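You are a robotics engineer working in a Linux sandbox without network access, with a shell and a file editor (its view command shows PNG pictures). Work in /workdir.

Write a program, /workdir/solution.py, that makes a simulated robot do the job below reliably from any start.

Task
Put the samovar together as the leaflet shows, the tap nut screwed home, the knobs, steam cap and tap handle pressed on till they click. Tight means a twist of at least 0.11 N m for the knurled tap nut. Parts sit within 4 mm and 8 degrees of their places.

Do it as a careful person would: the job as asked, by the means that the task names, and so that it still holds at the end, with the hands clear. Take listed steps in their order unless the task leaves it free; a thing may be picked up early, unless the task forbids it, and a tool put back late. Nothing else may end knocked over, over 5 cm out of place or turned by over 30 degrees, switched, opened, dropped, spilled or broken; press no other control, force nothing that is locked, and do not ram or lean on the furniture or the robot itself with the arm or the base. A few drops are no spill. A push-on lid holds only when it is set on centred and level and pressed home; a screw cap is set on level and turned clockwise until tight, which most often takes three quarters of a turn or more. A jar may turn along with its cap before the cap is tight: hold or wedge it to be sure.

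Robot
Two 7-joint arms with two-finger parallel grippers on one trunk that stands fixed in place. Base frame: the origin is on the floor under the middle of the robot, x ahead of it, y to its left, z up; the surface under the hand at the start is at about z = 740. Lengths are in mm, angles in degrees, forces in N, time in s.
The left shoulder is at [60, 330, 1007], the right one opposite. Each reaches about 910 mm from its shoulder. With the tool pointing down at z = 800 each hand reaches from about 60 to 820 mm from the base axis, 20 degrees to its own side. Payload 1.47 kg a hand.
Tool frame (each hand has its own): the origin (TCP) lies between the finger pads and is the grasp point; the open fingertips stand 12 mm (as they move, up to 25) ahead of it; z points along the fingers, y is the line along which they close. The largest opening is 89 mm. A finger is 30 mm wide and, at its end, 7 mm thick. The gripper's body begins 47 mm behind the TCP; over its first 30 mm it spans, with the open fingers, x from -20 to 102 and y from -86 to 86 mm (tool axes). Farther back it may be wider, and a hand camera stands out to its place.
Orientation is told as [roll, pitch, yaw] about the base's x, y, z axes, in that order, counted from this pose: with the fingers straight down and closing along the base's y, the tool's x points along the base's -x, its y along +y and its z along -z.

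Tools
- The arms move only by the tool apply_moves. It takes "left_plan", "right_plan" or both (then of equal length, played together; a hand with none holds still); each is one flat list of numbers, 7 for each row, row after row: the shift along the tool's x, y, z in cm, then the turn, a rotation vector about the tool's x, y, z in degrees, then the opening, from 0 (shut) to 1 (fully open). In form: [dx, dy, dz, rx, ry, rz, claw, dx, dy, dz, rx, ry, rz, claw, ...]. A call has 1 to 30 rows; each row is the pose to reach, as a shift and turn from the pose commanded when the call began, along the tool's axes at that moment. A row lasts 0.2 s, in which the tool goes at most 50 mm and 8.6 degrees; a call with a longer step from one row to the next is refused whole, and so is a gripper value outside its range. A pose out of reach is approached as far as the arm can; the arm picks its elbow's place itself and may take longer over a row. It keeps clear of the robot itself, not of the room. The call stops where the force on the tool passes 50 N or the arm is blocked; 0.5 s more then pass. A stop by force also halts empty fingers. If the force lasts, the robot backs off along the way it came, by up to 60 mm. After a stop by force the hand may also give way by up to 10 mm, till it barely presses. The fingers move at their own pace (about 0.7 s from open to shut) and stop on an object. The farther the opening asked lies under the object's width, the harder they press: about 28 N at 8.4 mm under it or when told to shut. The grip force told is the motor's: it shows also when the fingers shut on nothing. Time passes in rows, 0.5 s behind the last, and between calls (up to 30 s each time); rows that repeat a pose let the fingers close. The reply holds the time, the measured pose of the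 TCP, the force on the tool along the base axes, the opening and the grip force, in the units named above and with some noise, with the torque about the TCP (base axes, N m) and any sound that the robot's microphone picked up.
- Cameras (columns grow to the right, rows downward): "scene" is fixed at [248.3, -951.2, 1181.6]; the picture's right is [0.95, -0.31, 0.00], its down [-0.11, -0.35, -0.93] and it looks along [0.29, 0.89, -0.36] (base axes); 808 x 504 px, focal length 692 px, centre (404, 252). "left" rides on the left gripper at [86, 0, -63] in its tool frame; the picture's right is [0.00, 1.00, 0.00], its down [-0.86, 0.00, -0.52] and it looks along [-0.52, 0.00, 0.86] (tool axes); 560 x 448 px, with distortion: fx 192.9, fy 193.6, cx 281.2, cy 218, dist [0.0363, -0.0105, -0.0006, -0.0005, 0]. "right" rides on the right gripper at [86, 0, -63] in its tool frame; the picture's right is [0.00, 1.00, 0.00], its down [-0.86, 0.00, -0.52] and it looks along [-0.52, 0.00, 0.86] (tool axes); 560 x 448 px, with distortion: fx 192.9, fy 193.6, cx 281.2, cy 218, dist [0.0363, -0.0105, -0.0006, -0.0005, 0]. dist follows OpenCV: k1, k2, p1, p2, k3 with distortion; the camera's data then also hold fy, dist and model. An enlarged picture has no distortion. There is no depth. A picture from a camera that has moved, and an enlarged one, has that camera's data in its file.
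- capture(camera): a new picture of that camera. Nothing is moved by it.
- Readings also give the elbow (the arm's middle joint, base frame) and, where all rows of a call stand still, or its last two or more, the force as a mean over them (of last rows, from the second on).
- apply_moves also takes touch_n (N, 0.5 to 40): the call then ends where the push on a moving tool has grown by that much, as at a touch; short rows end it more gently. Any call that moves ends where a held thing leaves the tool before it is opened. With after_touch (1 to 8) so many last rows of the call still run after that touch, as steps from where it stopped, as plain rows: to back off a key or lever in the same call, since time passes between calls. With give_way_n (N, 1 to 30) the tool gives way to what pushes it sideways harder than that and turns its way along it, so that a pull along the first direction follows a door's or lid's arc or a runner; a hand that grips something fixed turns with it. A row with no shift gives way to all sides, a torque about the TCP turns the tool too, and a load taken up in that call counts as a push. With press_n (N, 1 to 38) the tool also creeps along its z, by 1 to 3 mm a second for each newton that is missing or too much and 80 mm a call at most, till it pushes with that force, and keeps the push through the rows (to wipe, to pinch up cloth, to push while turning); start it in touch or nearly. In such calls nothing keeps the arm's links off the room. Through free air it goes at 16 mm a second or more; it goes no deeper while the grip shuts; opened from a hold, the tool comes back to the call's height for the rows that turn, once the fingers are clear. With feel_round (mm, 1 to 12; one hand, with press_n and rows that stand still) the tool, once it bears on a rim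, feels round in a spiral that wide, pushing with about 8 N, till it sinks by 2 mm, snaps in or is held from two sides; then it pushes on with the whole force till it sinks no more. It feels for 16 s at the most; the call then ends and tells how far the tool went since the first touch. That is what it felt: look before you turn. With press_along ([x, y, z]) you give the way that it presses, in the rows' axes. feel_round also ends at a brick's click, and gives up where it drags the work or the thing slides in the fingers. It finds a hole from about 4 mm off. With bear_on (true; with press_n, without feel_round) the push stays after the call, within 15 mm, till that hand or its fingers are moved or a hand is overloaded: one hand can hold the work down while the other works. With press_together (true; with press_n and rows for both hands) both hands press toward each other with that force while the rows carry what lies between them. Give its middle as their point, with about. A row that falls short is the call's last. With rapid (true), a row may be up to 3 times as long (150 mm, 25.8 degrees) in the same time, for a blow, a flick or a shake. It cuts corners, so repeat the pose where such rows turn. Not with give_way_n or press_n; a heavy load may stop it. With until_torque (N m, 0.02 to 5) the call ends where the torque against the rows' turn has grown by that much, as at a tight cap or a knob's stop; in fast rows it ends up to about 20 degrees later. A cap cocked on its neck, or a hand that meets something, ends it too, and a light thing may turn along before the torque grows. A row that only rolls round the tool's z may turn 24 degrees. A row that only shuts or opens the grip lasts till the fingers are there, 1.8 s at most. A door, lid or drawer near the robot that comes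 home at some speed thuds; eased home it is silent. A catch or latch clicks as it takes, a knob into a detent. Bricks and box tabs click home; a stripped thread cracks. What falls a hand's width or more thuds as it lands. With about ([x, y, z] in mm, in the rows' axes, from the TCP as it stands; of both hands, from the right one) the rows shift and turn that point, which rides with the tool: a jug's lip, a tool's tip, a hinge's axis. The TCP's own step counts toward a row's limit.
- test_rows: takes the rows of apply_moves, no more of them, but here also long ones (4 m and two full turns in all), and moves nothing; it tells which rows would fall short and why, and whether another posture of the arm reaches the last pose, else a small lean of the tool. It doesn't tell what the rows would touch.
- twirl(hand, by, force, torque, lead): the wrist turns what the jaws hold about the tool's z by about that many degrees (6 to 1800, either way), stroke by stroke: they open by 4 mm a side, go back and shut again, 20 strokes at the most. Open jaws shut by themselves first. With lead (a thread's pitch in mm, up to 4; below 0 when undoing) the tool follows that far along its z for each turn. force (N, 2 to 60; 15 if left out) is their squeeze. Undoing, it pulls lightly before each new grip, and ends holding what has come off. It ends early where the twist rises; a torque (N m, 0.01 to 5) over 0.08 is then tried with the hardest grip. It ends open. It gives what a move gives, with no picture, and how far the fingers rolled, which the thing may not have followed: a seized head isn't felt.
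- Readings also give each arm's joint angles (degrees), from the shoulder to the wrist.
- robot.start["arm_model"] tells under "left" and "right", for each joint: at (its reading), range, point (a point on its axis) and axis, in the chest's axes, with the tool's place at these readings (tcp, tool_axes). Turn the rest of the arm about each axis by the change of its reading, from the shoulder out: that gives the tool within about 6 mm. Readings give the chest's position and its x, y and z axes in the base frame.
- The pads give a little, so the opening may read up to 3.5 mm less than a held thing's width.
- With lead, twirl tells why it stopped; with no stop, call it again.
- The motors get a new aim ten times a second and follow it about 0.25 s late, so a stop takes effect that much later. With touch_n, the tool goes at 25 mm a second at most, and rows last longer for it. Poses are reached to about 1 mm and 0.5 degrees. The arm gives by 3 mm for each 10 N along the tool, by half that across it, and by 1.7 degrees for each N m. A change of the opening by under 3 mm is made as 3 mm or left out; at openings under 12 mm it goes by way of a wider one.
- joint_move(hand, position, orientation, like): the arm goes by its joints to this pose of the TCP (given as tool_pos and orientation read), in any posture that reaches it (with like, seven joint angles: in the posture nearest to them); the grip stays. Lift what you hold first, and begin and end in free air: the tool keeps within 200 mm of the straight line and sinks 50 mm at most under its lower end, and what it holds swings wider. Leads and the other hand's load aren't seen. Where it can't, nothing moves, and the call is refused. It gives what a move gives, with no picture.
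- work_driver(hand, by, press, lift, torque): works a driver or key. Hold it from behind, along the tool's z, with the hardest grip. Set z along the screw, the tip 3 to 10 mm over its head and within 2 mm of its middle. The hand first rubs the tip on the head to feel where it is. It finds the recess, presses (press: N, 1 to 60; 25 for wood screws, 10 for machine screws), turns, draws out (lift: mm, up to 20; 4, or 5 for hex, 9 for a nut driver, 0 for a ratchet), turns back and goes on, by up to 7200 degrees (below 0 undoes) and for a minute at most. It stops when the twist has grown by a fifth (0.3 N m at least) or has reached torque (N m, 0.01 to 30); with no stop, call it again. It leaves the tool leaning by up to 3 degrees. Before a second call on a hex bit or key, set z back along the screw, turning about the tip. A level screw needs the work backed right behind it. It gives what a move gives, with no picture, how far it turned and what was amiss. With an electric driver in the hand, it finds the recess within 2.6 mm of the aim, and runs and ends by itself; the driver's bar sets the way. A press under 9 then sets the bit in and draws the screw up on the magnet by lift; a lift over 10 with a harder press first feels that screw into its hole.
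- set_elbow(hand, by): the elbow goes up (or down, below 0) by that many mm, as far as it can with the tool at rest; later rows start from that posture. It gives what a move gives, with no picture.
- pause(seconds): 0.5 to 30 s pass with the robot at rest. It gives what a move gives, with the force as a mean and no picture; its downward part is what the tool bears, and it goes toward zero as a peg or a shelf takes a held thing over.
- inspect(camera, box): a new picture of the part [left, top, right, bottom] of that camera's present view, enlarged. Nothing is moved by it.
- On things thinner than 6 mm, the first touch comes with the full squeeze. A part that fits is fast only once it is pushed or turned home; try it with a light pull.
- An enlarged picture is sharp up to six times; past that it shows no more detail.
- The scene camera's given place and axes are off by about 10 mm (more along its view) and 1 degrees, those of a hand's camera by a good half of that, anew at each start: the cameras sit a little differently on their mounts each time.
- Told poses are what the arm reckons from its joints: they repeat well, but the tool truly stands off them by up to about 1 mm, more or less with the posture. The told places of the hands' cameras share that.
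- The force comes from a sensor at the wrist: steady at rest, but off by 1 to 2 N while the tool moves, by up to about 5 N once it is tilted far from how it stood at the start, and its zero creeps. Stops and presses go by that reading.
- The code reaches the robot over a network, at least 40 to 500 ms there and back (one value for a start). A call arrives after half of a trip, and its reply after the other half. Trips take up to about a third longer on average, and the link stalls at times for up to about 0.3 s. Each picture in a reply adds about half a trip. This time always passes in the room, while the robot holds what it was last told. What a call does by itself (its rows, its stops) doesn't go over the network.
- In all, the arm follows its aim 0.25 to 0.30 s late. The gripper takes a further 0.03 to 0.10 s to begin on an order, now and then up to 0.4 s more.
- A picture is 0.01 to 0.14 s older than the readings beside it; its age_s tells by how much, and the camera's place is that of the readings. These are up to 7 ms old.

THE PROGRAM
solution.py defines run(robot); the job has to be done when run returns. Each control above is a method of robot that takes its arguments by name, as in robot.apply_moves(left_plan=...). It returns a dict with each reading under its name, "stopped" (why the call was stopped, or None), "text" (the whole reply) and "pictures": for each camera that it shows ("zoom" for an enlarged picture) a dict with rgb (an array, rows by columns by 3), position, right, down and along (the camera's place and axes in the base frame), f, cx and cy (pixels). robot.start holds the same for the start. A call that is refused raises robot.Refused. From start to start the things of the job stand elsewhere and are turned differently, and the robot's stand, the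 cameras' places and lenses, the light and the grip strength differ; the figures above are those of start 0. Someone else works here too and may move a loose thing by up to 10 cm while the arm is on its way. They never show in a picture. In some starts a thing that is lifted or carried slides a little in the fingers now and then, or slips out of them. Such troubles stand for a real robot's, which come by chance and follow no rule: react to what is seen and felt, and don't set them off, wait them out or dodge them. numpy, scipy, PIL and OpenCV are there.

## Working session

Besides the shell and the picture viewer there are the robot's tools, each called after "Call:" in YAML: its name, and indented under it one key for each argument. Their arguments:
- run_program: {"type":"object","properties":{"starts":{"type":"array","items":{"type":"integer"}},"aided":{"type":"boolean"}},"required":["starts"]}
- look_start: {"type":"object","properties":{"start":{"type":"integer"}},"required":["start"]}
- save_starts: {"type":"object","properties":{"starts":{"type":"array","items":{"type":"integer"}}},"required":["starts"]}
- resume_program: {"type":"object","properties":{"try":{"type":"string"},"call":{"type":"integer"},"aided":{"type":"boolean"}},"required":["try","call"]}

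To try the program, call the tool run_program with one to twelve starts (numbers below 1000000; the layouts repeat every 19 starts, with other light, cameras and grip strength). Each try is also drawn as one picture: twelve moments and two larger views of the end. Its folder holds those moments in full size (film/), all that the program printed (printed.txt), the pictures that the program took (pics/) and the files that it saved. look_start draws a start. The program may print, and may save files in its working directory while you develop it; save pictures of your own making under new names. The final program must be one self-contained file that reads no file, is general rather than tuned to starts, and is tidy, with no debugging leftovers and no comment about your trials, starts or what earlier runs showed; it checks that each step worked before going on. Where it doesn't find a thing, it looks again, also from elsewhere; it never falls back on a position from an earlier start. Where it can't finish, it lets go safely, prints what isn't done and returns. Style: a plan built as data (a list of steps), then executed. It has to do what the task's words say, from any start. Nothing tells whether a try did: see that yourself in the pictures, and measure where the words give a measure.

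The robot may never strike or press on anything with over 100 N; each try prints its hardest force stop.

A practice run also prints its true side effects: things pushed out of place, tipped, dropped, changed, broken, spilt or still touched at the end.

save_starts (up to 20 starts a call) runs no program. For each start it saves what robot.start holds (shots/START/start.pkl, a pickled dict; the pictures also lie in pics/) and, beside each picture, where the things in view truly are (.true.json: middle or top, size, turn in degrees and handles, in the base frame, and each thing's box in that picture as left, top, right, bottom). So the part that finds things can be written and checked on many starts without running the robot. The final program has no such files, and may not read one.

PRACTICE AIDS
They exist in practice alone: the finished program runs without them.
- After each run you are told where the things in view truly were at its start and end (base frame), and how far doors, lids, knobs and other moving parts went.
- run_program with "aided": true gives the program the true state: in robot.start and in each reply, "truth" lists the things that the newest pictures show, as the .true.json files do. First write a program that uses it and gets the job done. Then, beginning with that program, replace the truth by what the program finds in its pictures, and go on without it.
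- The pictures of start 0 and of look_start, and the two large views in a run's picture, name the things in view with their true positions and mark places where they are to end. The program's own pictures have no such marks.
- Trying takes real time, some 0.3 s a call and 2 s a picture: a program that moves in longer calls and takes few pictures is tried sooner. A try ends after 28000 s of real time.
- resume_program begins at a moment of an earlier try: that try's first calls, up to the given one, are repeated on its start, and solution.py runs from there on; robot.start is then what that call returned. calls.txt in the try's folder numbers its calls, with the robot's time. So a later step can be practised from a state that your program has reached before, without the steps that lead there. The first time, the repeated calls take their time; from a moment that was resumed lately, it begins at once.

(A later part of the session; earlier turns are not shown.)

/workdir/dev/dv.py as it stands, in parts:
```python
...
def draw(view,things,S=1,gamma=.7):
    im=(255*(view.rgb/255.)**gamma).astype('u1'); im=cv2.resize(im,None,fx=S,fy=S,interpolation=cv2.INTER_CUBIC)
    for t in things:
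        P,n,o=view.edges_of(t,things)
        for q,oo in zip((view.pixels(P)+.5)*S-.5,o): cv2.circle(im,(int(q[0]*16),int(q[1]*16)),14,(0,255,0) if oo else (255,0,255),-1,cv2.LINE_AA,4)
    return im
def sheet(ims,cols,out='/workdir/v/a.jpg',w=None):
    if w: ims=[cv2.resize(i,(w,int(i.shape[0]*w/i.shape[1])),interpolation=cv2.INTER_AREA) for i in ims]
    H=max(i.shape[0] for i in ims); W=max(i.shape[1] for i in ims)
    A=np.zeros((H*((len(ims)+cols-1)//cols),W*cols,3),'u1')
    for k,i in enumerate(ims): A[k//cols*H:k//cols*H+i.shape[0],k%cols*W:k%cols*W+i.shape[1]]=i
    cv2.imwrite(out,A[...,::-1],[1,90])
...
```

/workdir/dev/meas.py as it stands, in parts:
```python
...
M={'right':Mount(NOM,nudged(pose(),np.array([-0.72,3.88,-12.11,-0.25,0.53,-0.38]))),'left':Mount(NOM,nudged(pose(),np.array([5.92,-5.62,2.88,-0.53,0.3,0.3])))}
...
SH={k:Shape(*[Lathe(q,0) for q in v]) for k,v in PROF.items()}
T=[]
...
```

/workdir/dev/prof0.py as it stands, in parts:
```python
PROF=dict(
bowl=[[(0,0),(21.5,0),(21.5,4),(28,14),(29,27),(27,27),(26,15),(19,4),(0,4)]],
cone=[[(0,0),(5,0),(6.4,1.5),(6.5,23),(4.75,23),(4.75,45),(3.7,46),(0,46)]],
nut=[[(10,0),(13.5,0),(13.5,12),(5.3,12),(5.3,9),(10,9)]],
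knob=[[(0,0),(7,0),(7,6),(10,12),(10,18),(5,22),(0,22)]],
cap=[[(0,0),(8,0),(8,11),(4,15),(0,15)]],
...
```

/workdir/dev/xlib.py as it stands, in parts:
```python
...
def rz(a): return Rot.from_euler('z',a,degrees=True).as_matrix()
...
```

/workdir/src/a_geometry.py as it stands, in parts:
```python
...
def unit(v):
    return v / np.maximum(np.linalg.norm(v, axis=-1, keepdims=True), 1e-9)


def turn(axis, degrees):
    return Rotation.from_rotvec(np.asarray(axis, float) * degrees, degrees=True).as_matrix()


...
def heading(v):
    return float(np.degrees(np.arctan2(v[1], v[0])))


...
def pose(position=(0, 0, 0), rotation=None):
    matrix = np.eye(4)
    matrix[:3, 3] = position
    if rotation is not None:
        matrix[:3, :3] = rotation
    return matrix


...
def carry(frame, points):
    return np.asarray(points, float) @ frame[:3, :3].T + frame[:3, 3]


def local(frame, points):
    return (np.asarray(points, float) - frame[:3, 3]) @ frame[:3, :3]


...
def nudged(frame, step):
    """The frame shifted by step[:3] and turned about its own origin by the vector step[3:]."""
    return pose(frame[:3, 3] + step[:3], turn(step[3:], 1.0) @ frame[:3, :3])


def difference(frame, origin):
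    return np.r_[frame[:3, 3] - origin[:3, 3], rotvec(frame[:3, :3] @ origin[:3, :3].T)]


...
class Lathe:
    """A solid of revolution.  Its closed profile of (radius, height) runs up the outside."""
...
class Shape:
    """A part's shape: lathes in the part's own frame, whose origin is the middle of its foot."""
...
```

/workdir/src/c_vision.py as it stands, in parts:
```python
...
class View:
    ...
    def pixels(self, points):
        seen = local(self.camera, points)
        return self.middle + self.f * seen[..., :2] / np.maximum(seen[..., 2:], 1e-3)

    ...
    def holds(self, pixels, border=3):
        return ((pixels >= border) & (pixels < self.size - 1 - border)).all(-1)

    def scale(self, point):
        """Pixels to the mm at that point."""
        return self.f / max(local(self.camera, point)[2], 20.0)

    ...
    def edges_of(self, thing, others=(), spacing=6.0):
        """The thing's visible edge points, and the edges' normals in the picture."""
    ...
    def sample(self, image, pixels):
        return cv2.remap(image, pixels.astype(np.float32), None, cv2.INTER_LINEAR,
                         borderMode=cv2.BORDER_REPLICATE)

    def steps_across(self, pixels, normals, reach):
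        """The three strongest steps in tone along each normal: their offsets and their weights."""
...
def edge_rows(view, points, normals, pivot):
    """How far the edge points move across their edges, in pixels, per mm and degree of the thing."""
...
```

View /workdir/v/a.jpg

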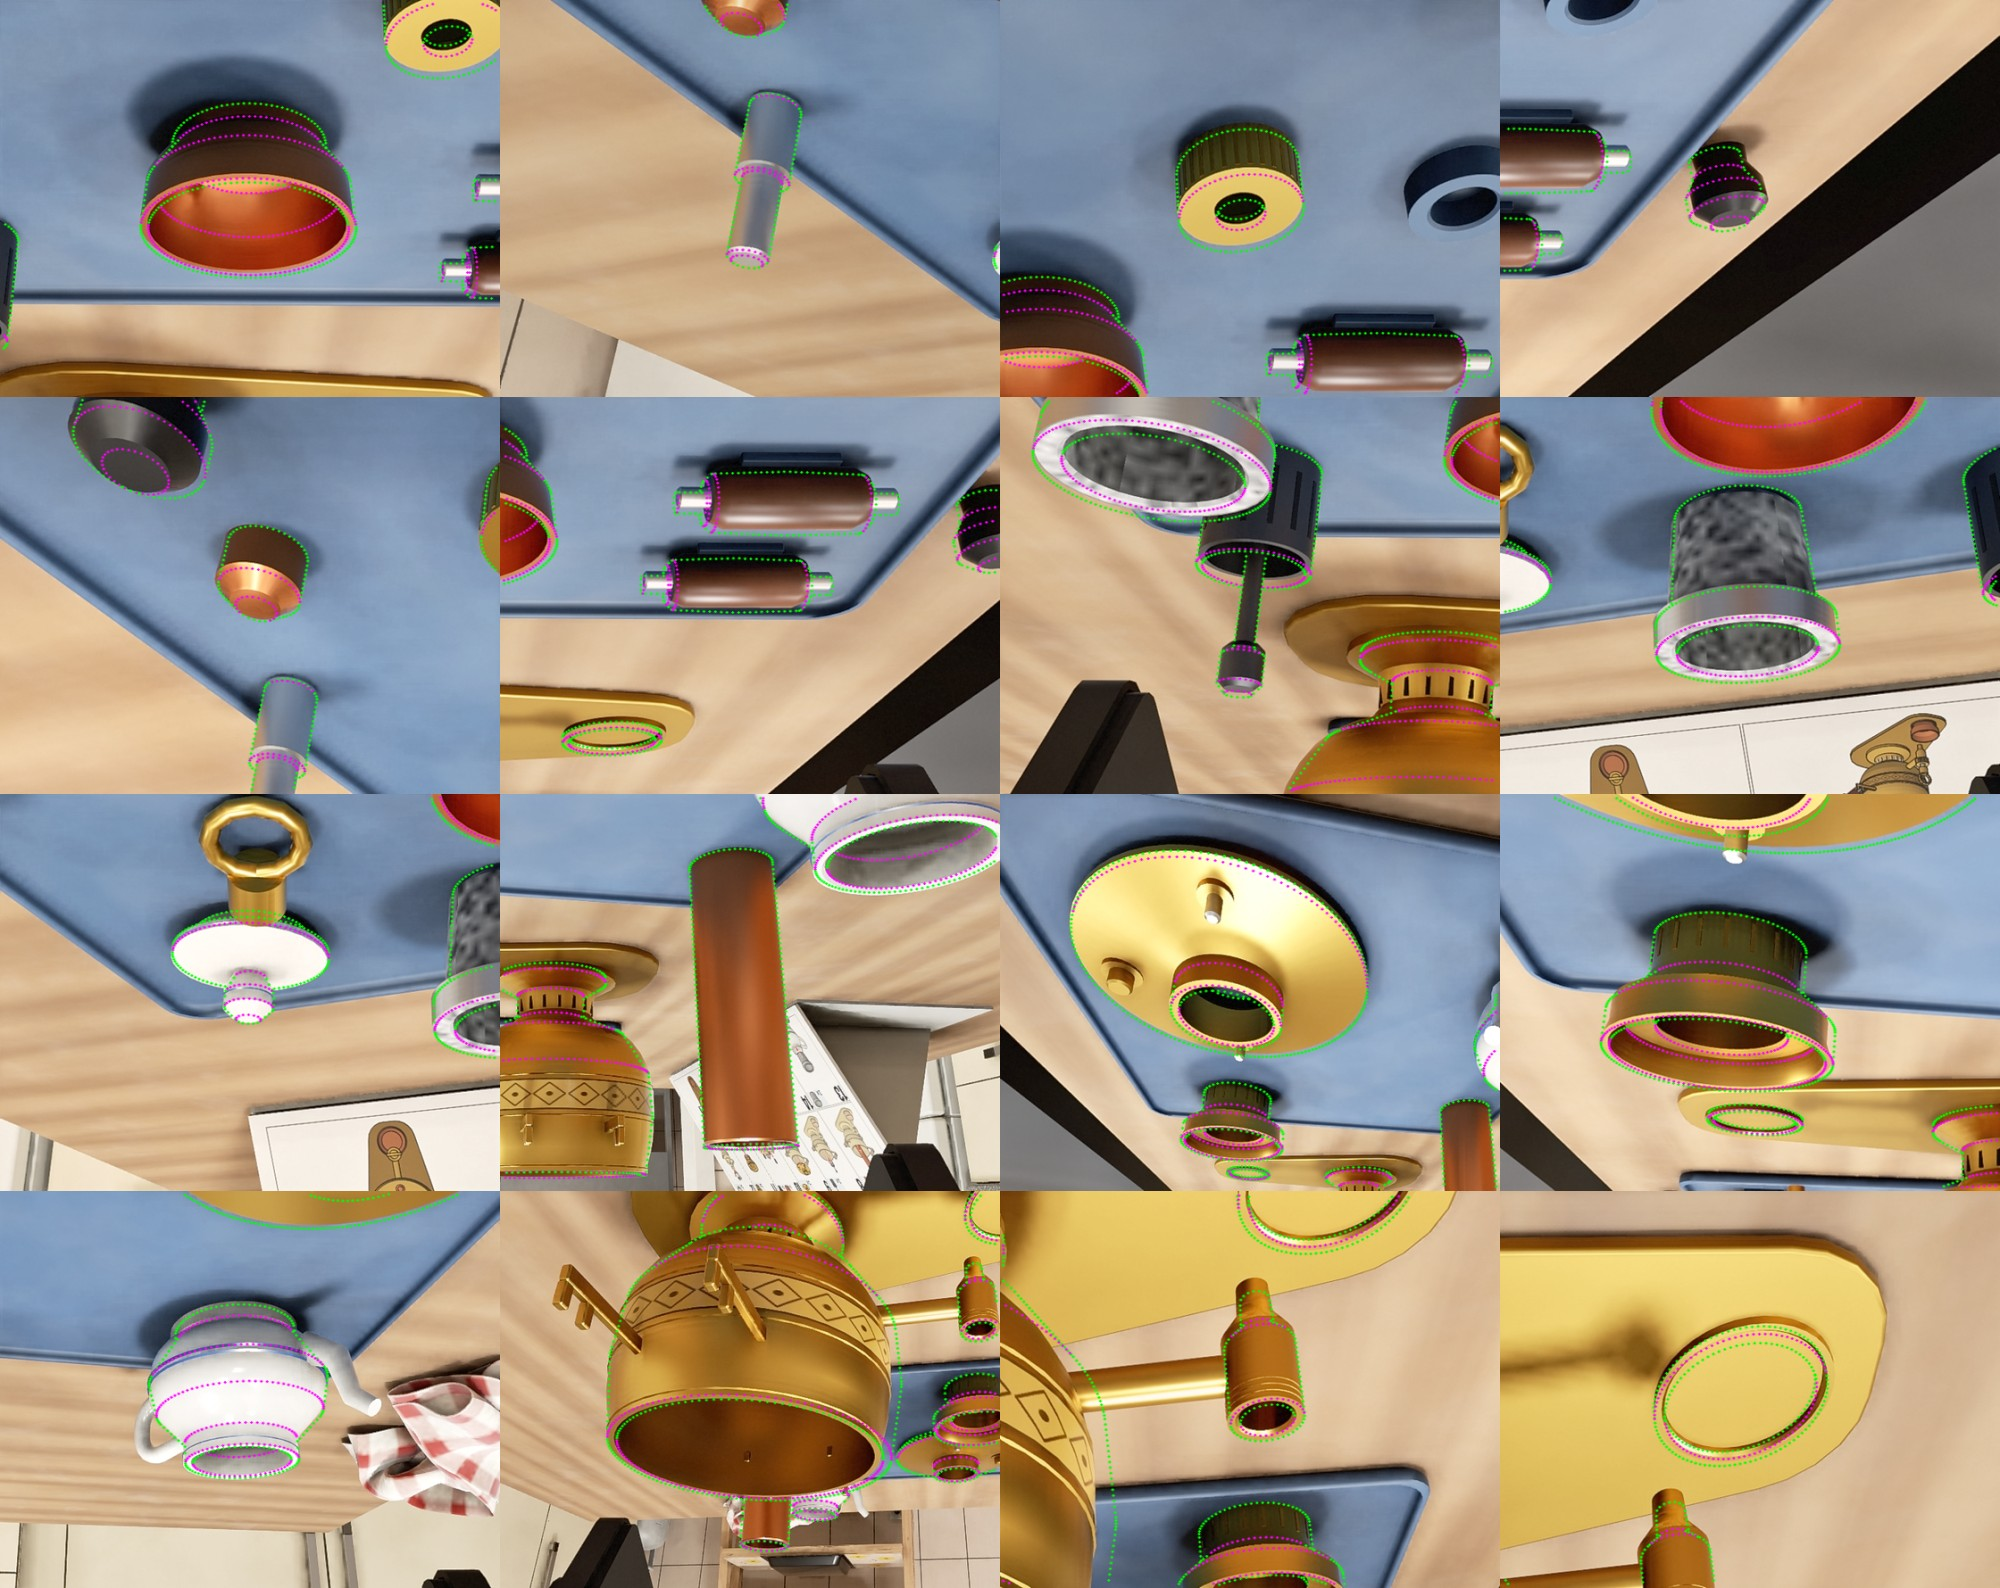

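```bash
cd /workdir; cat >> dev/meas.py <<'E'
def refine_profile(name,reach,prior=1.0):
    prof=np.array(PROF[name][0],float); n=len(prof); H=np.eye(2*n)/prior**2; g=np.zeros(2*n)
    L=SH[name].lathes[0]
    for t in T:
        if t.name!=name: continue
        for v in V:
            if v.tag!=name and not(name in('belly','tap','ring') and v.tag in('belly','tap','ring','fork','tube')): continue
            P,nr,o=v.edges_of(t,T,3)
            if len(P)<5: continue
            span=int(np.clip(reach*v.scale(t.centre),2,40)); off,w=v.steps_across(v.pixels(P),nr,span)
            tr=w/(1+(off/(.5+span/3))**2)**2; m=np.take_along_axis(off,tr.argmax(1)[:,None],1)[:,0]; tr=tr.max(1)
            q=local(t.frame,P); rz=np.c_[np.hypot(q[:,0],q[:,1]),q[:,2]]
            a=np.clip(((rz[:,None]-L.start)*L.run).sum(2)/L.length**2,0,1); d=np.linalg.norm(L.start+a[...,None]*L.run-rz[:,None],axis=2); k=d.argmin(1); a=a[np.arange(len(k)),k]
            pull=edge_rows(v,P,nr,0)[:,:3]@t.frame[:3,:3]; pr=np.c_[(pull[:,:2]*unit(q[:,:2])).sum(1),pull[:,2]]
            J=np.zeros((len(P),n,2)); J[np.arange(len(P)),k]+=pr*(1-a)[:,None]; J[np.arange(len(P)),(k+1)%n]+=pr*a[:,None]
            J[:,prof[:,0]==0]=0; J[:,prof[:,1]==0,1]=0
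            J=J.reshape(len(P),-1); W=J.T*tr/(1+(span/4)**2)*.2; H+=W@J; g+=W@m
    new=prof+np.linalg.solve(H,g).reshape(-1,2)
    if prof[-1,0]==0 and prof[-1,1]==prof[-2,1]: new[-1,1]=new[-2,1]
    PROF[name][0]=new; SH[name]=Shape(Lathe(new,0,crease=40 if name in('teapot','belly') else 24))
    for t in T:
        if t.name==name: t.shape=SH[name]
def side(v,t,w,z0,z1,px=480,az=None):
    S=px/max(2*w,z1-z0); e=local(t.frame,v.eye); a=np.arctan2(e[1],e[0])+np.pi/2 if az is None else az
    u,z=np.meshgrid(-w+np.arange(int(2*w*S))/S,z1-np.arange(int((z1-z0)*S))/S)
    im=v.sample(draw(v,[t],2),(v.pixels(carry(t.frame,np.stack([u*np.cos(a),u*np.sin(a),z],-1)))+.5)*2-.5)
    for g in range(-200,200,10):
        if -w<g<w: x=int((g+w)*S); im[::5,min(x,im.shape[1]-1)]=(0,255,255); cv2.putText(im,str(abs(g)),(x-6,im.shape[0]-3),0,.33,(255,0,0))
        if z0<g<z1: y=int((z1-g)*S); im[y,::5]=(0,255,255); cv2.putText(im,str(g),(0,y+3),0,.33,(255,0,0))
    return im
def save(): pickle.dump(([t.frame for t in T],PROF,{h:m.error for h,m in M.items()},[v.wobble for v in V]),open('/workdir/dev/state.pkl','wb'))
def load():
    F,P,E,W=pickle.load(open('/workdir/dev/state.pkl','rb')); PROF.update(P)
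    for k in P: SH[k]=Shape(Lathe(P[k][0],0,crease=40 if k in('teapot','belly') else 24))
    for t,f in zip(T,F): t.frame=f; t.shape=SH[t.name]
    for h in E: M[h].error=E[h]
    for v,w in zip(V,W): v.wobble=w
def ba(reach):
    for h in M:
        vs=[v for v in V if v.h==h]
        fit(T,vs,[[2,2,.3 if t.name=='grip' else .01,.01,.01,.01] for t in T],reaches=(reach,),mount=M[h]); print(h,difference(M[h].error,pose()),np.std([v.wobble for v in vs],axis=0))
E
cat > t.py <<'E'
exec(open('dev/meas.py').read())
for t,f in zip(T,pickle.load(open('dev/frames.pkl','rb'))): t.frame=f
PROF['teapot']=[[(0,0),(30,0),(30.5,6),(39,15),(43.5,28),(41.5,41),(35,51),(26.5,56),(26.5,68),(23,68),(23,56),(38,28),(0,4)]]
PROF['tap']=[[(0,43),(4,43),(4.5,56),(9.5,62),(9.5,87),(7,87),(7,66),(0,66)]]
PROF['ring']=[[(22,4),(25,4),(25,7),(22,7)]]
PROF['belly']=[[(0,4),(44,4),(44,8),(27,18),(27,37),(45,44),(58,56),(67,72),(72,90),(73,110),(71,132),(67,150),(64,150),(70,110),(66,80),(50,54),(25,46),(25,58),(22,58),(22,48),(0,48)]]
for n in PROF:
    SH[n]=Shape(Lathe(PROF[n][0],0))
for t in T: t.shape=SH[t.name]
for reach in (2.5,2,1.5,1.5,1,1,.7,.7,.5,.5):
    ba(reach)
    for n in PROF: refine_profile(n,reach*(2 if n in('belly','teapot','ring','tap') else 1.2))
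save()
for n in PROF: print(n,[tuple(p) for p in np.round(PROF[n][0],1).tolist()])
for t in T: print(t.name,t.frame[:3,3])
ims=[]
for n in PROF:
    if n in('grip','tube','ring','strainer'): continue
    t=[t for t in T if t.name==n][0]
    vs=[v for v in V if v.tag==n and v.holds(v.pixels(t.centre),50)]
    v=min(vs,key=lambda v:unit(v.eye-t.centre)[2]); p=PROF[n][0]; ims.append(side(v,t,p[:,0].max()+8,p[:,1].min()-12,p[:,1].max()+12))
sheet(ims,4)
E
time python3 t.py
```

```text
right [ -0.36   4.66 -12.65  -0.25   0.45  -0.29] [0.22 0.25 0.21 0.03 0.02 0.02]
left [ 6.06 -4.51  2.16 -0.45  0.26  0.34] [0.21 0.23 0.33 0.03 0.02 0.02]
right [ -0.23   4.55 -12.79  -0.31   0.42  -0.27] [0.24 0.27 0.23 0.03 0.02 0.02]
left [ 6.18 -4.42  1.93 -0.47  0.24  0.36] [0.21 0.28 0.31 0.03 0.02 0.02]
right [ -0.37   4.36 -12.77  -0.36   0.47  -0.29] [0.23 0.31 0.24 0.03 0.02 0.02]
left [ 6.41 -4.45  1.85 -0.49  0.19  0.35] [0.14 0.26 0.3  0.03 0.01 0.02]
right [ -0.51   4.24 -12.76  -0.39   0.51  -0.31] [0.25 0.33 0.28 0.03 0.02 0.03]
left [ 6.53 -4.45  1.77 -0.5   0.17  0.34] [0.12 0.26 0.32 0.03 0.02 0.02]
right [ -0.65   4.21 -12.8   -0.41   0.54  -0.33] [0.24 0.33 0.3  0.03 0.02 0.03]
left [ 6.57 -4.39  1.73 -0.5   0.16  0.33] [0.11 0.27 0.33 0.03 0.02 0.02]
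right [ -0.65   4.27 -12.9   -0.41   0.55  -0.33] [0.23 0.32 0.31 0.03 0.02 0.02]
left [ 6.61 -4.34  1.68 -0.49  0.15  0.33] [0.13 0.29 0.33 0.03 0.02 0.02]
right [ -0.67   4.35 -13.03  -0.4    0.55  -0.35] [0.23 0.29 0.31 0.02 0.02 0.02]
left [ 6.65 -4.35  1.6  -0.49  0.14  0.32] [0.15 0.3  0.33 0.03 0.02 0.02]
right [ -0.72   4.46 -13.11  -0.38   0.56  -0.35] [0.26 0.29 0.33 0.02 0.02 0.02]
left [ 6.75 -4.34  1.49 -0.49  0.12  0.33] [0.17 0.37 0.33 0.03 0.02 0.02]
right [ -0.71   4.58 -13.36  -0.37   0.56  -0.36] [0.27 0.3  0.33 0.02 0.02 0.02]
left [ 6.83 -4.35  1.39 -0.49  0.1   0.33] [0.18 0.45 0.32 0.04 0.02 0.03]
right [ -0.72   4.71 -13.61  -0.36   0.55  -0.36] [0.29 0.32 0.32 0.03 0.02 0.02]
left [ 6.86 -4.34  1.31 -0.49  0.08  0.33] [0.19 0.52 0.3  0.04 0.02 0.03]
bowl [(0.0, 0.0), (20.9, 0.0), (21.8, 5.6), (27.9, 13.4), (28.9, 27.3), (26.8, 27.3), (26.9, 14.9), (20.0, 5.1), (0.0, 5.1)]
cone [(0.0, 0.0), (5.6, 0.0), (6.4, 1.6), (6.2, 22.6), (4.7, 22.5), (4.7, 45.5), (4.5, 45.9), (0.0, 45.9)]
nut [(10.7, 0.0), (13.2, 0.0), (13.7, 11.8), (5.0, 12.2), (6.2, 8.5), (10.0, 9.0)]
knob [(0.0, 0.0), (7.3, 0.0), (6.5, 5.0), (9.4, 10.1), (9.9, 18.1), (6.0, 22.2), (0.0, 22.2)]
cap [(0.0, 0.0), (8.0, 0.0), (8.1, 10.5), (4.7, 14.5), (0.0, 14.5)]
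grip [(0.0, 0.0), (2.2, 0.0), (2.6, 8.8), (7.1, 9.0), (8.2, 9.9), (9.6, 31.3), (7.3, 53.4), (6.1, 53.3), (2.7, 53.6), (2.5, 61.5), (0.0, 61.5)]
basket [(0.0, 0.0), (16.9, 0.0), (17.2, 34.9), (15.4, 34.7), (15.8, 3.0), (2.9, 3.0), (3.3, 63.2), (6.0, 64.0), (6.6, 74.3), (4.4, 76.4), (0.0, 76.4)]
strainer [(0.0, 0.0), (19.3, 0.0), (21.2, 36.1), (26.4, 35.4), (26.4, 44.6), (20.7, 44.6), (18.5, 0.3), (0.0, 0.3)]
potlid [(0.0, 0.0), (18.7, 0.0), (19.0, 6.0), (26.7, 6.7), (25.9, 7.4), (4.8, 15.0), (8.4, 21.6), (7.9, 25.3), (4.1, 30.8), (0.0, 30.8)]
tube [(19.0, 0.0), (20.8, 0.0), (20.9, 139.6), (18.3, 140.0)]
lid [(22.2, 0.0), (63.2, 0.0), (63.0, 6.0), (67.0, 4.4), (68.2, 8.6), (26.1, 15.9), (26.1, 29.7), (21.9, 29.7)]
crown [(22.5, 0.0), (25.0, 0.0), (25.1, 17.3), (35.9, 27.8), (38.1, 42.0), (35.5, 42.0), (33.1, 32.0), (21.9, 32.0)]
teapot [(0.0, 0.0), (29.5, 0.0), (29.8, 6.4), (39.2, 13.8), (44.2, 28.7), (41.4, 40.6), (35.6, 51.7), (26.4, 57.3), (26.5, 68.0), (23.2, 68.3), (23.0, 56.1), (38.3, 28.2), (0.0, 4.0)]
belly [(0.0, 4.0), (45.0, 5.4), (45.7, 11.1), (29.7, 20.1), (27.1, 36.3), (44.3, 44.7), (59.5, 59.9), (66.8, 73.0), (71.2, 91.2), (71.5, 111.9), (70.4, 130.0), (66.8, 149.6), (63.5, 150.3), (70.0, 110.0), (65.9, 80.0), (50.5, 52.0), (24.6, 44.2), (25.5, 58.6), (21.9, 55.1), (22.2, 49.5), (0.0, 49.5)]
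tap [(0.0, 43.0), (4.4, 44.0), (5.4, 58.3), (9.9, 61.9), (9.1, 86.9), (7.0, 86.9), (6.4, 65.4), (0.0, 65.4)]
ring [(23.1, 6.0), (25.0, 4.5), (24.8, 6.8), (22.7, 6.5)]
belly [469.56 -28.01 740.05]
tap [351.54 -31.26 740.01]
ring [326.41 -31.86 740.02]
bowl [ 410.76 -291.64  744.02]
cone [ 404.05 -448.96  743.98]
grip [ 283.46 -230.91  753.43]
grip [ 283.17 -287.    753.12]
tube [530.25 188.53 743.98]
basket [ 505.08 -235.78  743.94]
lid [352.81 334.79 743.97]
crown [337.7  182.84 743.93]
teapot [523.23 350.15 744.02]
strainer [ 505.5  -321.19  744.06]
potlid [ 505.8  -416.93  744.03]
nut [ 366.68 -356.42  744.01]
knob [ 244.44 -263.52  739.97]
knob [ 315.54 -406.74  744.02]
cap [ 359.9  -420.72  743.95]
real	0m51.644s
user	0m54.396s
sys	0m0.566s
```

View /workdir/v/a.jpg

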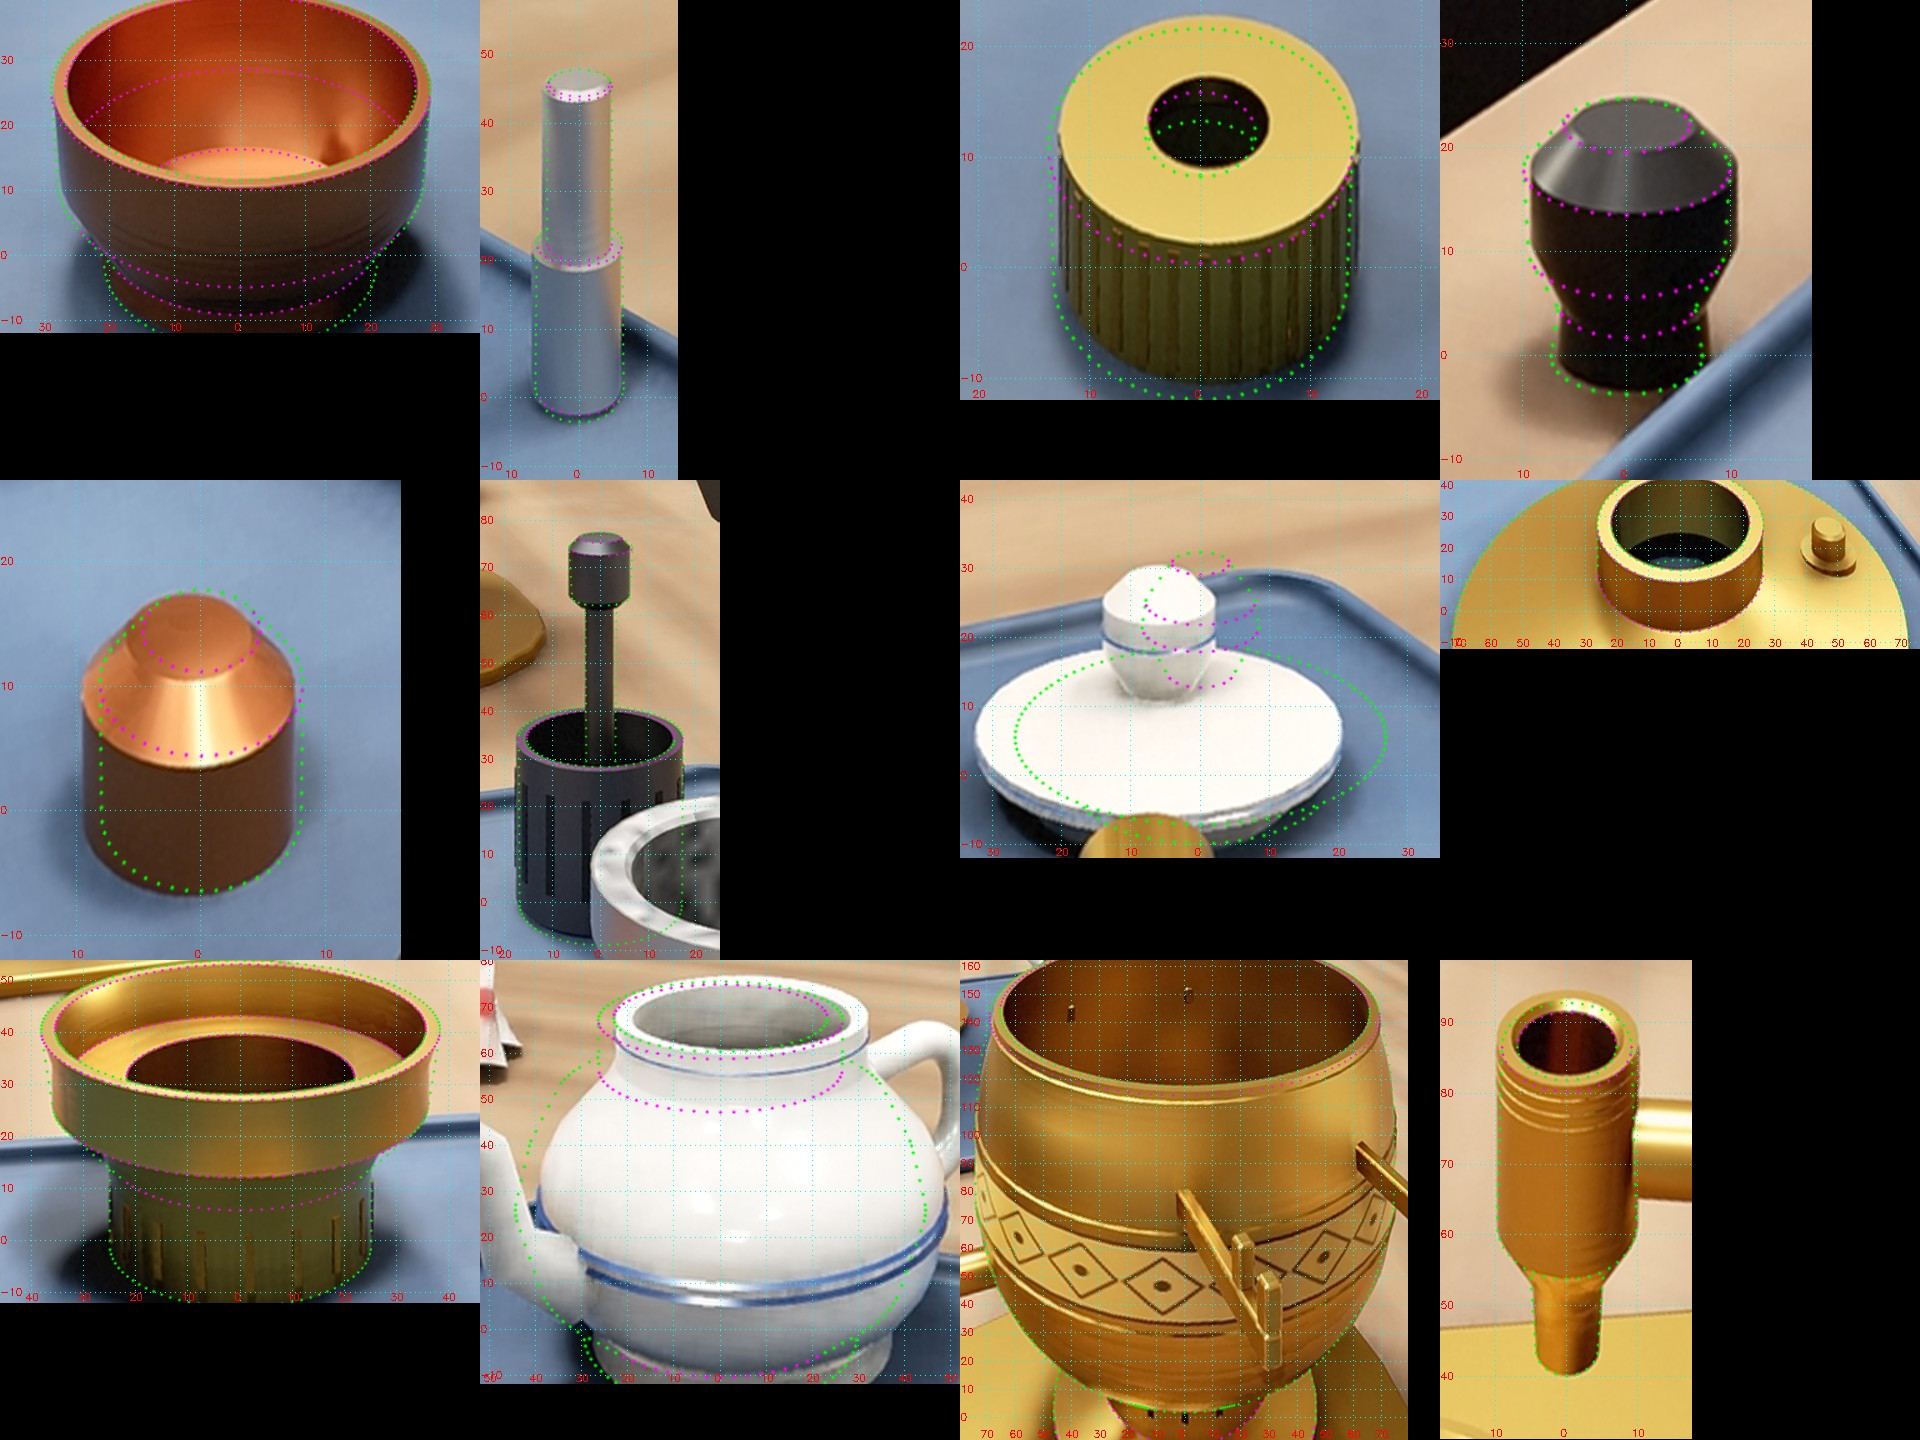

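```bash
cd /workdir; cat > t.py <<'E'
exec(open('dev/meas.py').read())
load()
for t,f in zip(T,pickle.load(open('dev/frames.pkl','rb'))):
    if t.name not in('belly','tap','ring'): t.frame=f
for v in V: v.wobble=np.zeros(6)
t=[t for t in T if t.name=='potlid'][0]
for r in (2,1,1,.5,.5,.5):
    ba(r); print(r,t.frame[:3,3])
for v in V:
    P,n,o=v.edges_of(t,T)
    if len(P)>8:
        off,w=v.steps_across(v.pixels(P),n,3); ok=off[:,0]<100
        J=edge_rows(v,P,n,t.frame[:3,3]); num=((v.pixels(P+[0,.01,0])-v.pixels(P))*n).sum(1)/.01
        print(v.tag,len(P),round(v.scale(t.centre),1),ok.mean().round(2),off[ok,0].mean().round(2),off[ok,0].std().round(2),abs(off[off<9999]).max().round(2),abs(num-J[:,1]).max().round(3))
E
time python3 t.py 2>&1 | cut -c1-120
```

```text
/workdir/t.py:14: RuntimeWarning: Mean of empty slice.
  print(v.tag,len(P),round(v.scale(t.centre),1),ok.mean().round(2),off[ok,0].mean().round(2),off[ok,0].std().round(2),ab
  ret = ret.dtype.type(ret / rcount)
  ret = _var(a, axis=axis, dtype=dtype, out=out, ddof=ddof,
  arrmean = um.true_divide(arrmean, div, out=arrmean,
  ret = ret.dtype.type(ret / rcount)
right [ -0.42   4.8  -13.64  -0.35   0.49  -0.33] [0.19 0.22 0.28 0.03 0.02 0.02]
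left [ 6.99 -4.27  1.04 -0.48  0.05  0.41] [0.18 0.33 0.22 0.03 0.01 0.03]
2 [ 505.05 -411.18  744.  ]
right [ -0.31   5.   -13.74  -0.32   0.46  -0.32] [0.19 0.25 0.29 0.02 0.02 0.02]
left [ 6.97 -4.03  0.85 -0.43  0.06  0.4 ] [0.21 0.53 0.25 0.04 0.02 0.04]
1 [ 505.16 -411.6   744.  ]
right [ -0.35   5.06 -13.57  -0.3    0.48  -0.32] [0.22 0.27 0.36 0.02 0.03 0.02]
left [ 6.89 -3.92  0.76 -0.41  0.07  0.4 ] [0.22 0.63 0.28 0.04 0.02 0.04]
1 [ 505.22 -412.01  743.99]
right [ -0.39   5.11 -13.59  -0.29   0.48  -0.32] [0.22 0.26 0.34 0.03 0.03 0.02]
left [ 6.89 -3.93  0.75 -0.41  0.08  0.4 ] [0.23 0.66 0.27 0.04 0.02 0.04]
0.5 [ 505.34 -412.95  744.  ]
right [ -0.42   5.11 -13.61  -0.29   0.49  -0.33] [0.22 0.26 0.34 0.03 0.03 0.02]
left [ 6.94 -3.96  0.77 -0.41  0.08  0.39] [0.24 0.66 0.27 0.04 0.02 0.04]
0.5 [ 505.33 -413.64  744.  ]
right [ -0.43   5.09 -13.63  -0.3    0.49  -0.33] [0.22 0.27 0.33 0.02 0.03 0.02]
left [ 6.97 -3.99  0.82 -0.41  0.08  0.39] [0.24 0.66 0.27 0.04 0.02 0.04]
0.5 [ 505.28 -414.18  744.  ]
Traceback (most recent call last):
  File "/workdir/t.py", line 14, in <module>
    print(v.tag,len(P),round(v.scale(t.centre),1),ok.mean().round(2),off[ok,0].mean().round(2),off[ok,0].std().round(2),
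                                                                                                                        
ValueError: zero-size array to reduction operation maximum which has no identity
real	0m27.148s
user	0m26.649s
sys	0m0.480s
```

```bash
cd /workdir; python3 - <<'E'
s=open('dev/meas.py').read()
s=s.replace("fit(T,vs,[[2,2,.3 if t.name=='grip' else .01,.01,.01,.01] for t in T],reaches=(reach,),mount=M[h]); print(h,difference(M[h].error,pose()),np.std([v.wobble for v in vs],axis=0))",
"TT=[t for t in T if t.name in {v.tag for v in vs}]; fit(TT,vs,[[.01]*6 if h=='left' and t.name in('belly','tap','ring') else [2,2,.3 if t.name=='grip' else .003,.01,.01,.01] for t in TT],T,reaches=(reach,),mount=M[h])\n        if reach<.45: print(h,difference(M[h].error,pose()),np.std([v.wobble for v in vs],axis=0))")
open('dev/meas.py','w').write(s)
E
cat > t.py <<'E'
exec(open('dev/meas.py').read())
P0=dict(PROF); load()
for t,f in zip(T,pickle.load(open('dev/frames.pkl','rb'))):
    if t.name not in('belly','tap','ring'): t.frame=f
for v in V: v.wobble=np.zeros(6)
M['right'].error=nudged(pose(),np.array([-0.6,4.2,-12.7,-0.35,0.53,-0.35])); M['left'].error=nudged(pose(),np.array([6.4,-4.5,1.9,-.5,.2,.33]))
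for n in P0:
    if n not in('belly','teapot'): PROF[n]=P0[n]
PROF['tap']=[[(0,43),(4,43),(5,56),(9.5,62),(9.5,87),(7.5,87),(6.6,86),(6.6,66),(0,66)]]
PROF['ring']=[[(22,4),(25,4),(25,7),(23,7),(22,6)]]
PROF['nut']=[[(10,0),(13,0),(13,12),(5.3,12),(5.3,9),(10,9)]]
PROF['crown']=[[(22,0),(25,0),(25,18),(37,28),(37,39),(38,42),(35.5,42),(32.5,32),(22,32)]]
for n in PROF: SH[n]=Shape(Lathe(PROF[n][0],0))
for t in T: t.shape=SH[t.name]
for reach in (2,1.5,1.5,1,1,.7,.7,.5,.5,.5,.5,.4,.4):
    ba(reach)
    for n in PROF: refine_profile(n,reach*1.2)
save()
for n in PROF: print(n,' '.join('%g,%g'%tuple(p) for p in np.round(PROF[n][0],1)),[t.frame[:3,3] for t in T if t.name==n])
# plan and side views of the body's details, lid pins, teapot, handle
def plane(v,F,u0,u1,w0,w1,px=480):
    S=px/(u1-u0); u,w=np.meshgrid(u0+np.arange(px)/S,w1-np.arange(int((w1-w0)*S))/S)
    im=v.sample((255*(v.rgb/255.)**.8).astype('u1'),v.pixels(F(u,w)))
    for g in range(-200,200,10):
        if u0<g<u1: x=int((g-u0)*S); im[::5,x]=(0,255,255); cv2.putText(im,str(abs(g)),(x-6,im.shape[0]-3),0,.33,(255,0,0))
        if w0<g<w1: y=int((w1-g)*S); im[y,::5]=(0,255,255); cv2.putText(im,str(g),(0,y+3),0,.33,(255,0,0))
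    return im
B=pose(T[0].frame[:3,3],turn(EZ,heading(T[2].frame[:3,3]-T[0].frame[:3,3])+90)); print(local(B,T[1].frame[:3,3]),local(B,T[2].frame[:3,3]))
st=lambda *a:np.stack(np.broadcast_arrays(*a),-1)
ims=[]
for v in V:
    if v.tag=='fork':
        e=local(B,v.eye); sg=1 if v.holds(v.pixels(carry(B,[100,0,125])),60) else -1
        print(sg,e)
        if abs(e[1])>60: ims.append(plane(v,lambda u,w:carry(B,st(sg*u,np.sign(e[1])*29,w)),65,125,105,150))
        elif sg*e[0]>0: ims.append(plane(v,lambda u,w:carry(B,st(sg*w,u,125)),-40,40,65,125))
sheet(ims,4)
E
time python3 t.py
```

```text
right [ -0.3    4.83 -13.7   -0.34   0.47  -0.32] [0.23 0.23 0.2  0.03 0.03 0.02]
left [ 6.74 -3.68  1.46 -0.4   0.13  0.39] [0.18 0.38 0.22 0.03 0.02 0.03]
right [ -0.31   4.83 -13.69  -0.33   0.47  -0.32] [0.22 0.23 0.19 0.03 0.02 0.02]
left [ 6.74 -3.65  1.46 -0.4   0.13  0.39] [0.18 0.38 0.23 0.03 0.02 0.03]
bowl 0,0 21.3,0 22.3,5.1 27.9,13.7 29.1,26.9 26.9,26.9 26.8,14.7 20,4.9 0,4.9 [array([ 411.12, -290.51,  744.01])]
cone 0,0 4.1,0 6.5,1.5 6.5,21.9 5,21.9 5,45.3 4,46.4 0,46.4 [array([ 403.95, -448.95,  743.99])]
nut 11.1,0 13.5,0 13.6,12 5.5,12.1 6,9.1 10,9 [array([ 366.95, -354.65,  743.99])]
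knob 0,0 7.4,0 7,5.8 9.9,10.9 10,18.2 6,22.2 0,22.2 [array([ 244.92, -262.43,  739.99]), array([ 315.78, -405.74,  744.  ])]
cap 0,0 8.4,0 8.5,10.2 5,14.2 0,14.2 [array([ 359.88, -419.84,  744.  ])]
grip 0,0 3.1,0 2.9,8.4 7,8.3 8.7,11 8.8,32.3 8.7,53.3 6.9,52.4 3,53.7 2.5,61.4 0,61.4 [array([ 284.61, -229.23,  753.61]), array([ 284.53, -284.36,  753.57])]
basket 0,0 17.4,0 17.5,35.1 15.4,34.1 15.8,3 3.1,3 2.9,61.5 6.3,64 6.4,74 4.4,76.1 0,76.1 [array([ 505.3 , -234.59,  744.  ])]
strainer 0,0 19,0 22.9,35.9 26.6,36 26.7,45.2 20.4,44.2 17.9,3.1 0,3.1 [array([ 505.12, -319.76,  743.99])]
potlid 0,0 19.3,0 19,6 25.9,5.9 26.2,8.7 4,15.2 8.6,22.3 8.1,26.3 5,29.4 0,29.4 [array([ 506.26, -410.57,  744.01])]
tube 19,0 20.8,0 20.9,139.5 18.3,140 [array([530.32, 188.37, 744.  ])]
lid 22.5,0 63.3,0 63,6 66.9,4.2 68.1,8.7 26,16.1 26.1,29.9 21.8,29.9 [array([352.97, 334.48, 743.99])]
crown 22.2,0 25.1,0 25,17.5 36,27.8 36,39.4 38,41.9 35.4,41.8 33.1,31.8 21.9,31.8 [array([337.72, 182.41, 743.99])]
teapot 0,0 31.6,0 28.1,5.1 40,15.8 44,28.2 42.2,39.4 35.4,51.9 27,59.2 27.1,69.7 23.5,68.6 23.9,58.1 37.6,27.5 0,4 [array([522.53, 345.02, 744.01])]
belly 0,4 46,6 46,11 30.1,20.3 27.1,36.4 44.9,44.7 60.5,60.9 68.1,74.9 71.7,93.8 71.6,110.9 70.5,126 66.2,150.3 63,150.3 70,110 65.9,80 51.1,51.3 26.3,46.9 26.2,59 21.5,52.5 22,51.1 0,51.1 [array([469.98, -27.52, 739.99])]
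tap 0,43 4.4,43.6 5.4,57.6 9.9,61.7 10,87.9 6.9,86.9 7,86.7 7.3,64.6 0,64.6 [array([351.56, -30.47, 740.  ])]
ring 23,3.9 25.5,5 25.1,7.2 23.1,7.2 22.8,5.8 [array([326.97, -31.17, 740.12])]
[  -0.07 -118.45    0.01] [   0.   -143.05    0.13]
1 [237.52 -97.72 249.78]
-1 [237.68 -97.79 249.83]
1 [ 16.8   30.92 310.05]
-1 [ 16.65  30.85 310.01]
1 [  33.21 -264.8   263.19]
-1 [  33.01 -264.96  263.34]
1 [-18.45 -60.28 323.49]
-1 [-18.82 -60.25 323.72]
1 [ 35.03 -79.15 302.92]
-1 [ 36.78 -79.6  302.22]
1 [-200.75   -3.18  280.46]
-1 [-201.13   -3.14  280.58]
real	1m1.030s
user	1m4.473s
sys	0m0.701s
```

View /workdir/v/a.jpg

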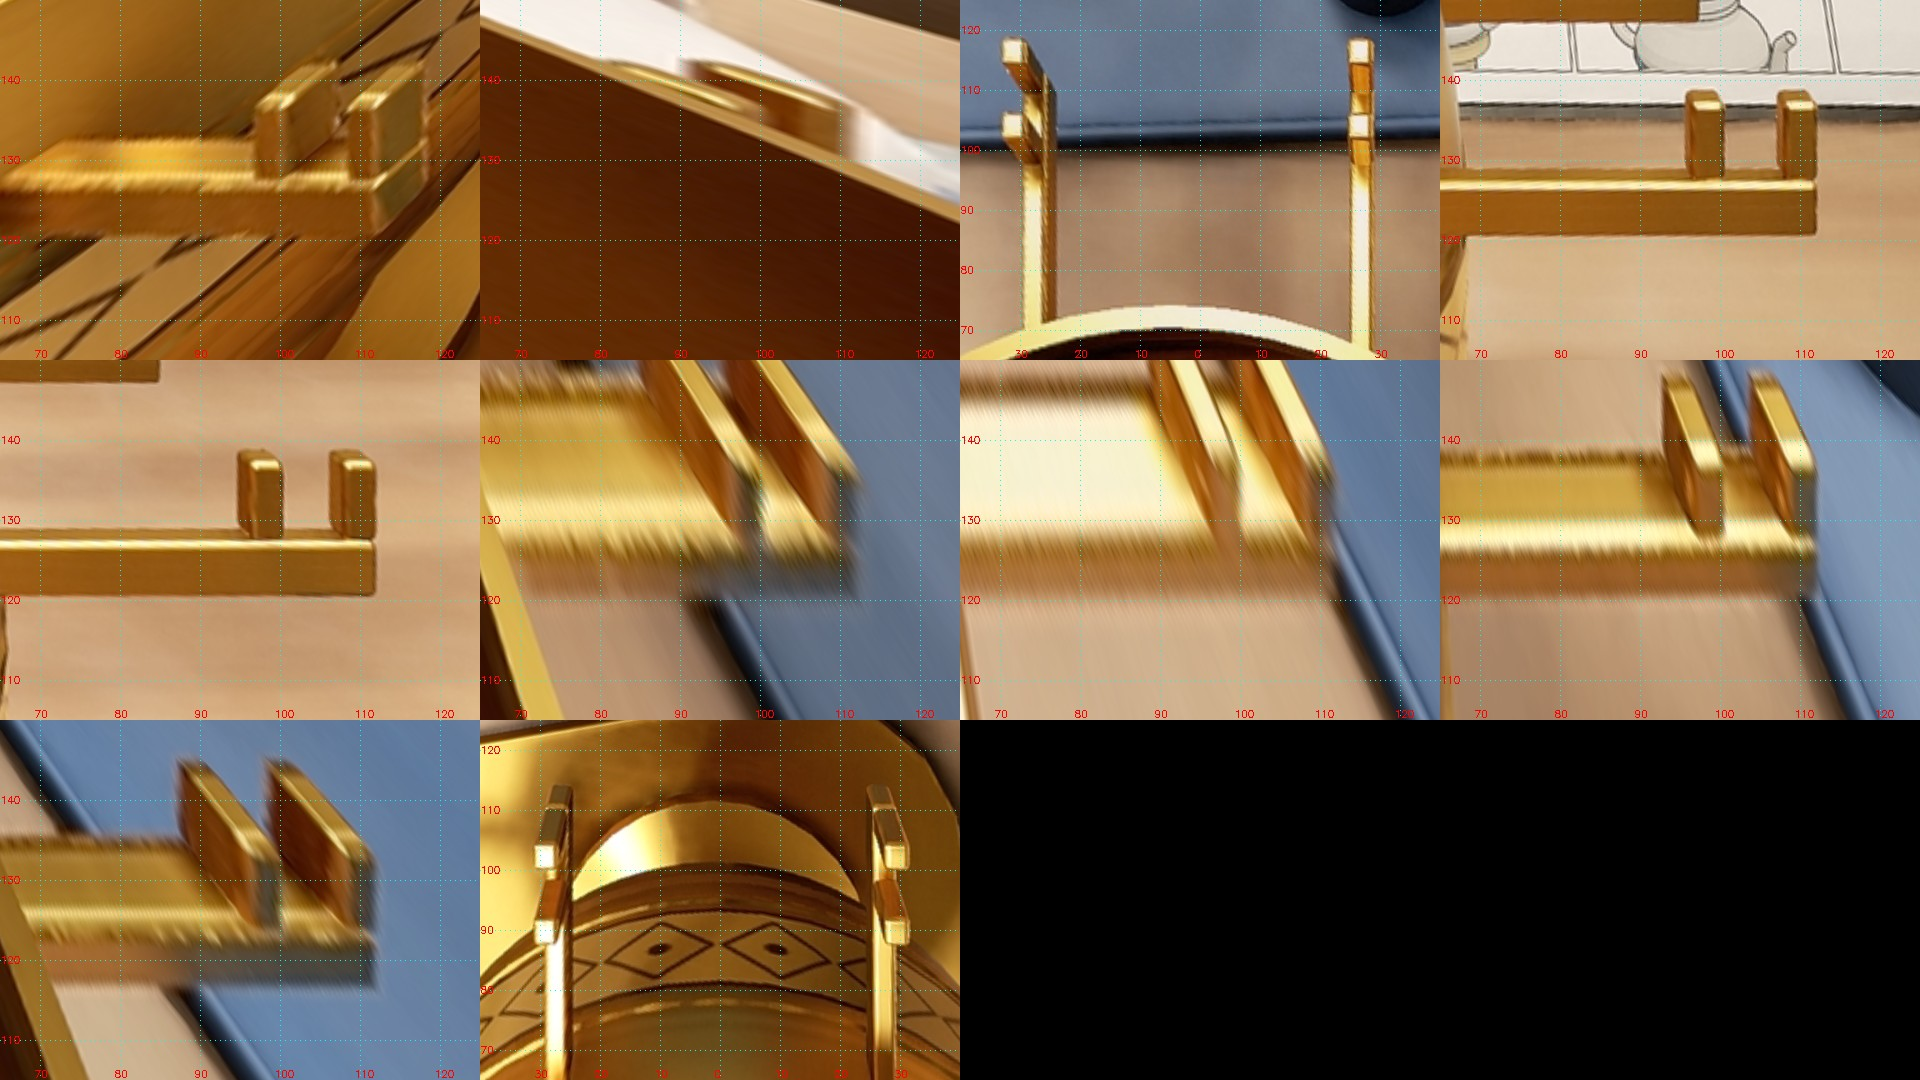

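```bash
cd /workdir; sed -n '/^def plane/,/return im/p' t.py >> dev/meas.py; cat > t.py <<'E'
exec(open('dev/meas.py').read())
load()
st=lambda *a:np.stack(np.broadcast_arrays(*a),-1)
B=pose(T[0].frame[:3,3],turn(EZ,heading(T[2].frame[:3,3]-T[0].frame[:3,3])+90))
g=lambda n:[t for t in T if t.name==n][0].frame[:3,3]
def best(tag,F,key): return max([v for v in V if v.tag in tag],key=lambda v:key(unit(local(F,v.eye))))
ims=[]
L=pose(g('lid'),turn(EZ,-91)); 
v=best(['lid'],L,lambda e:e[2]); ims.append(plane(v,lambda u,w:carry(L,st(u,w,14)),-72,72,-62,62))
v=best(['lid'],L,lambda e:abs(e[1])); ims.append(plane(v,lambda u,w:carry(L,st(u,0,w)),30,70,0,34))
v=best(['lid'],L,lambda e:abs(e[0])); ims.append(plane(v,lambda u,w:carry(L,st(0,-u,w)),30,70,0,34))
P=pose(g('teapot'),turn(EZ,145)); v=best(['teapot'],P,lambda e:abs(e[1])); ims.append(plane(v,lambda u,w:carry(P,st(u,0,w)),-80,80,-10,90))
Hd=pose([447,-381,751],turn(EZ,-113)); v=best(['handle'],Hd,lambda e:e[2]); ims.append(plane(v,lambda u,w:carry(Hd,st(u,w,0)),-32,32,-28,28))
v=best(['body'],B,lambda e:abs(e[0])); ims.append(plane(v,lambda u,w:carry(B,st(w,u,4)),-195,85,-90,90))
v=best(['belly'],B,lambda e:e[2]); print(local(B,v.eye)); ims.append(plane(v,lambda u,w:carry(B,st(w,u,55)),-40,40,-35,35))
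v=best(['tap'],B,lambda e:abs(e[0])); ims.append(plane(v,lambda u,w:carry(B,st(0,u,w)),-135,-55,35,100))
sheet(ims,4)
E
time python3 t.py
```

```text
[ 16.7   30.9  310.17]
real	0m2.023s
user	0m1.193s
sys	0m0.631s
```

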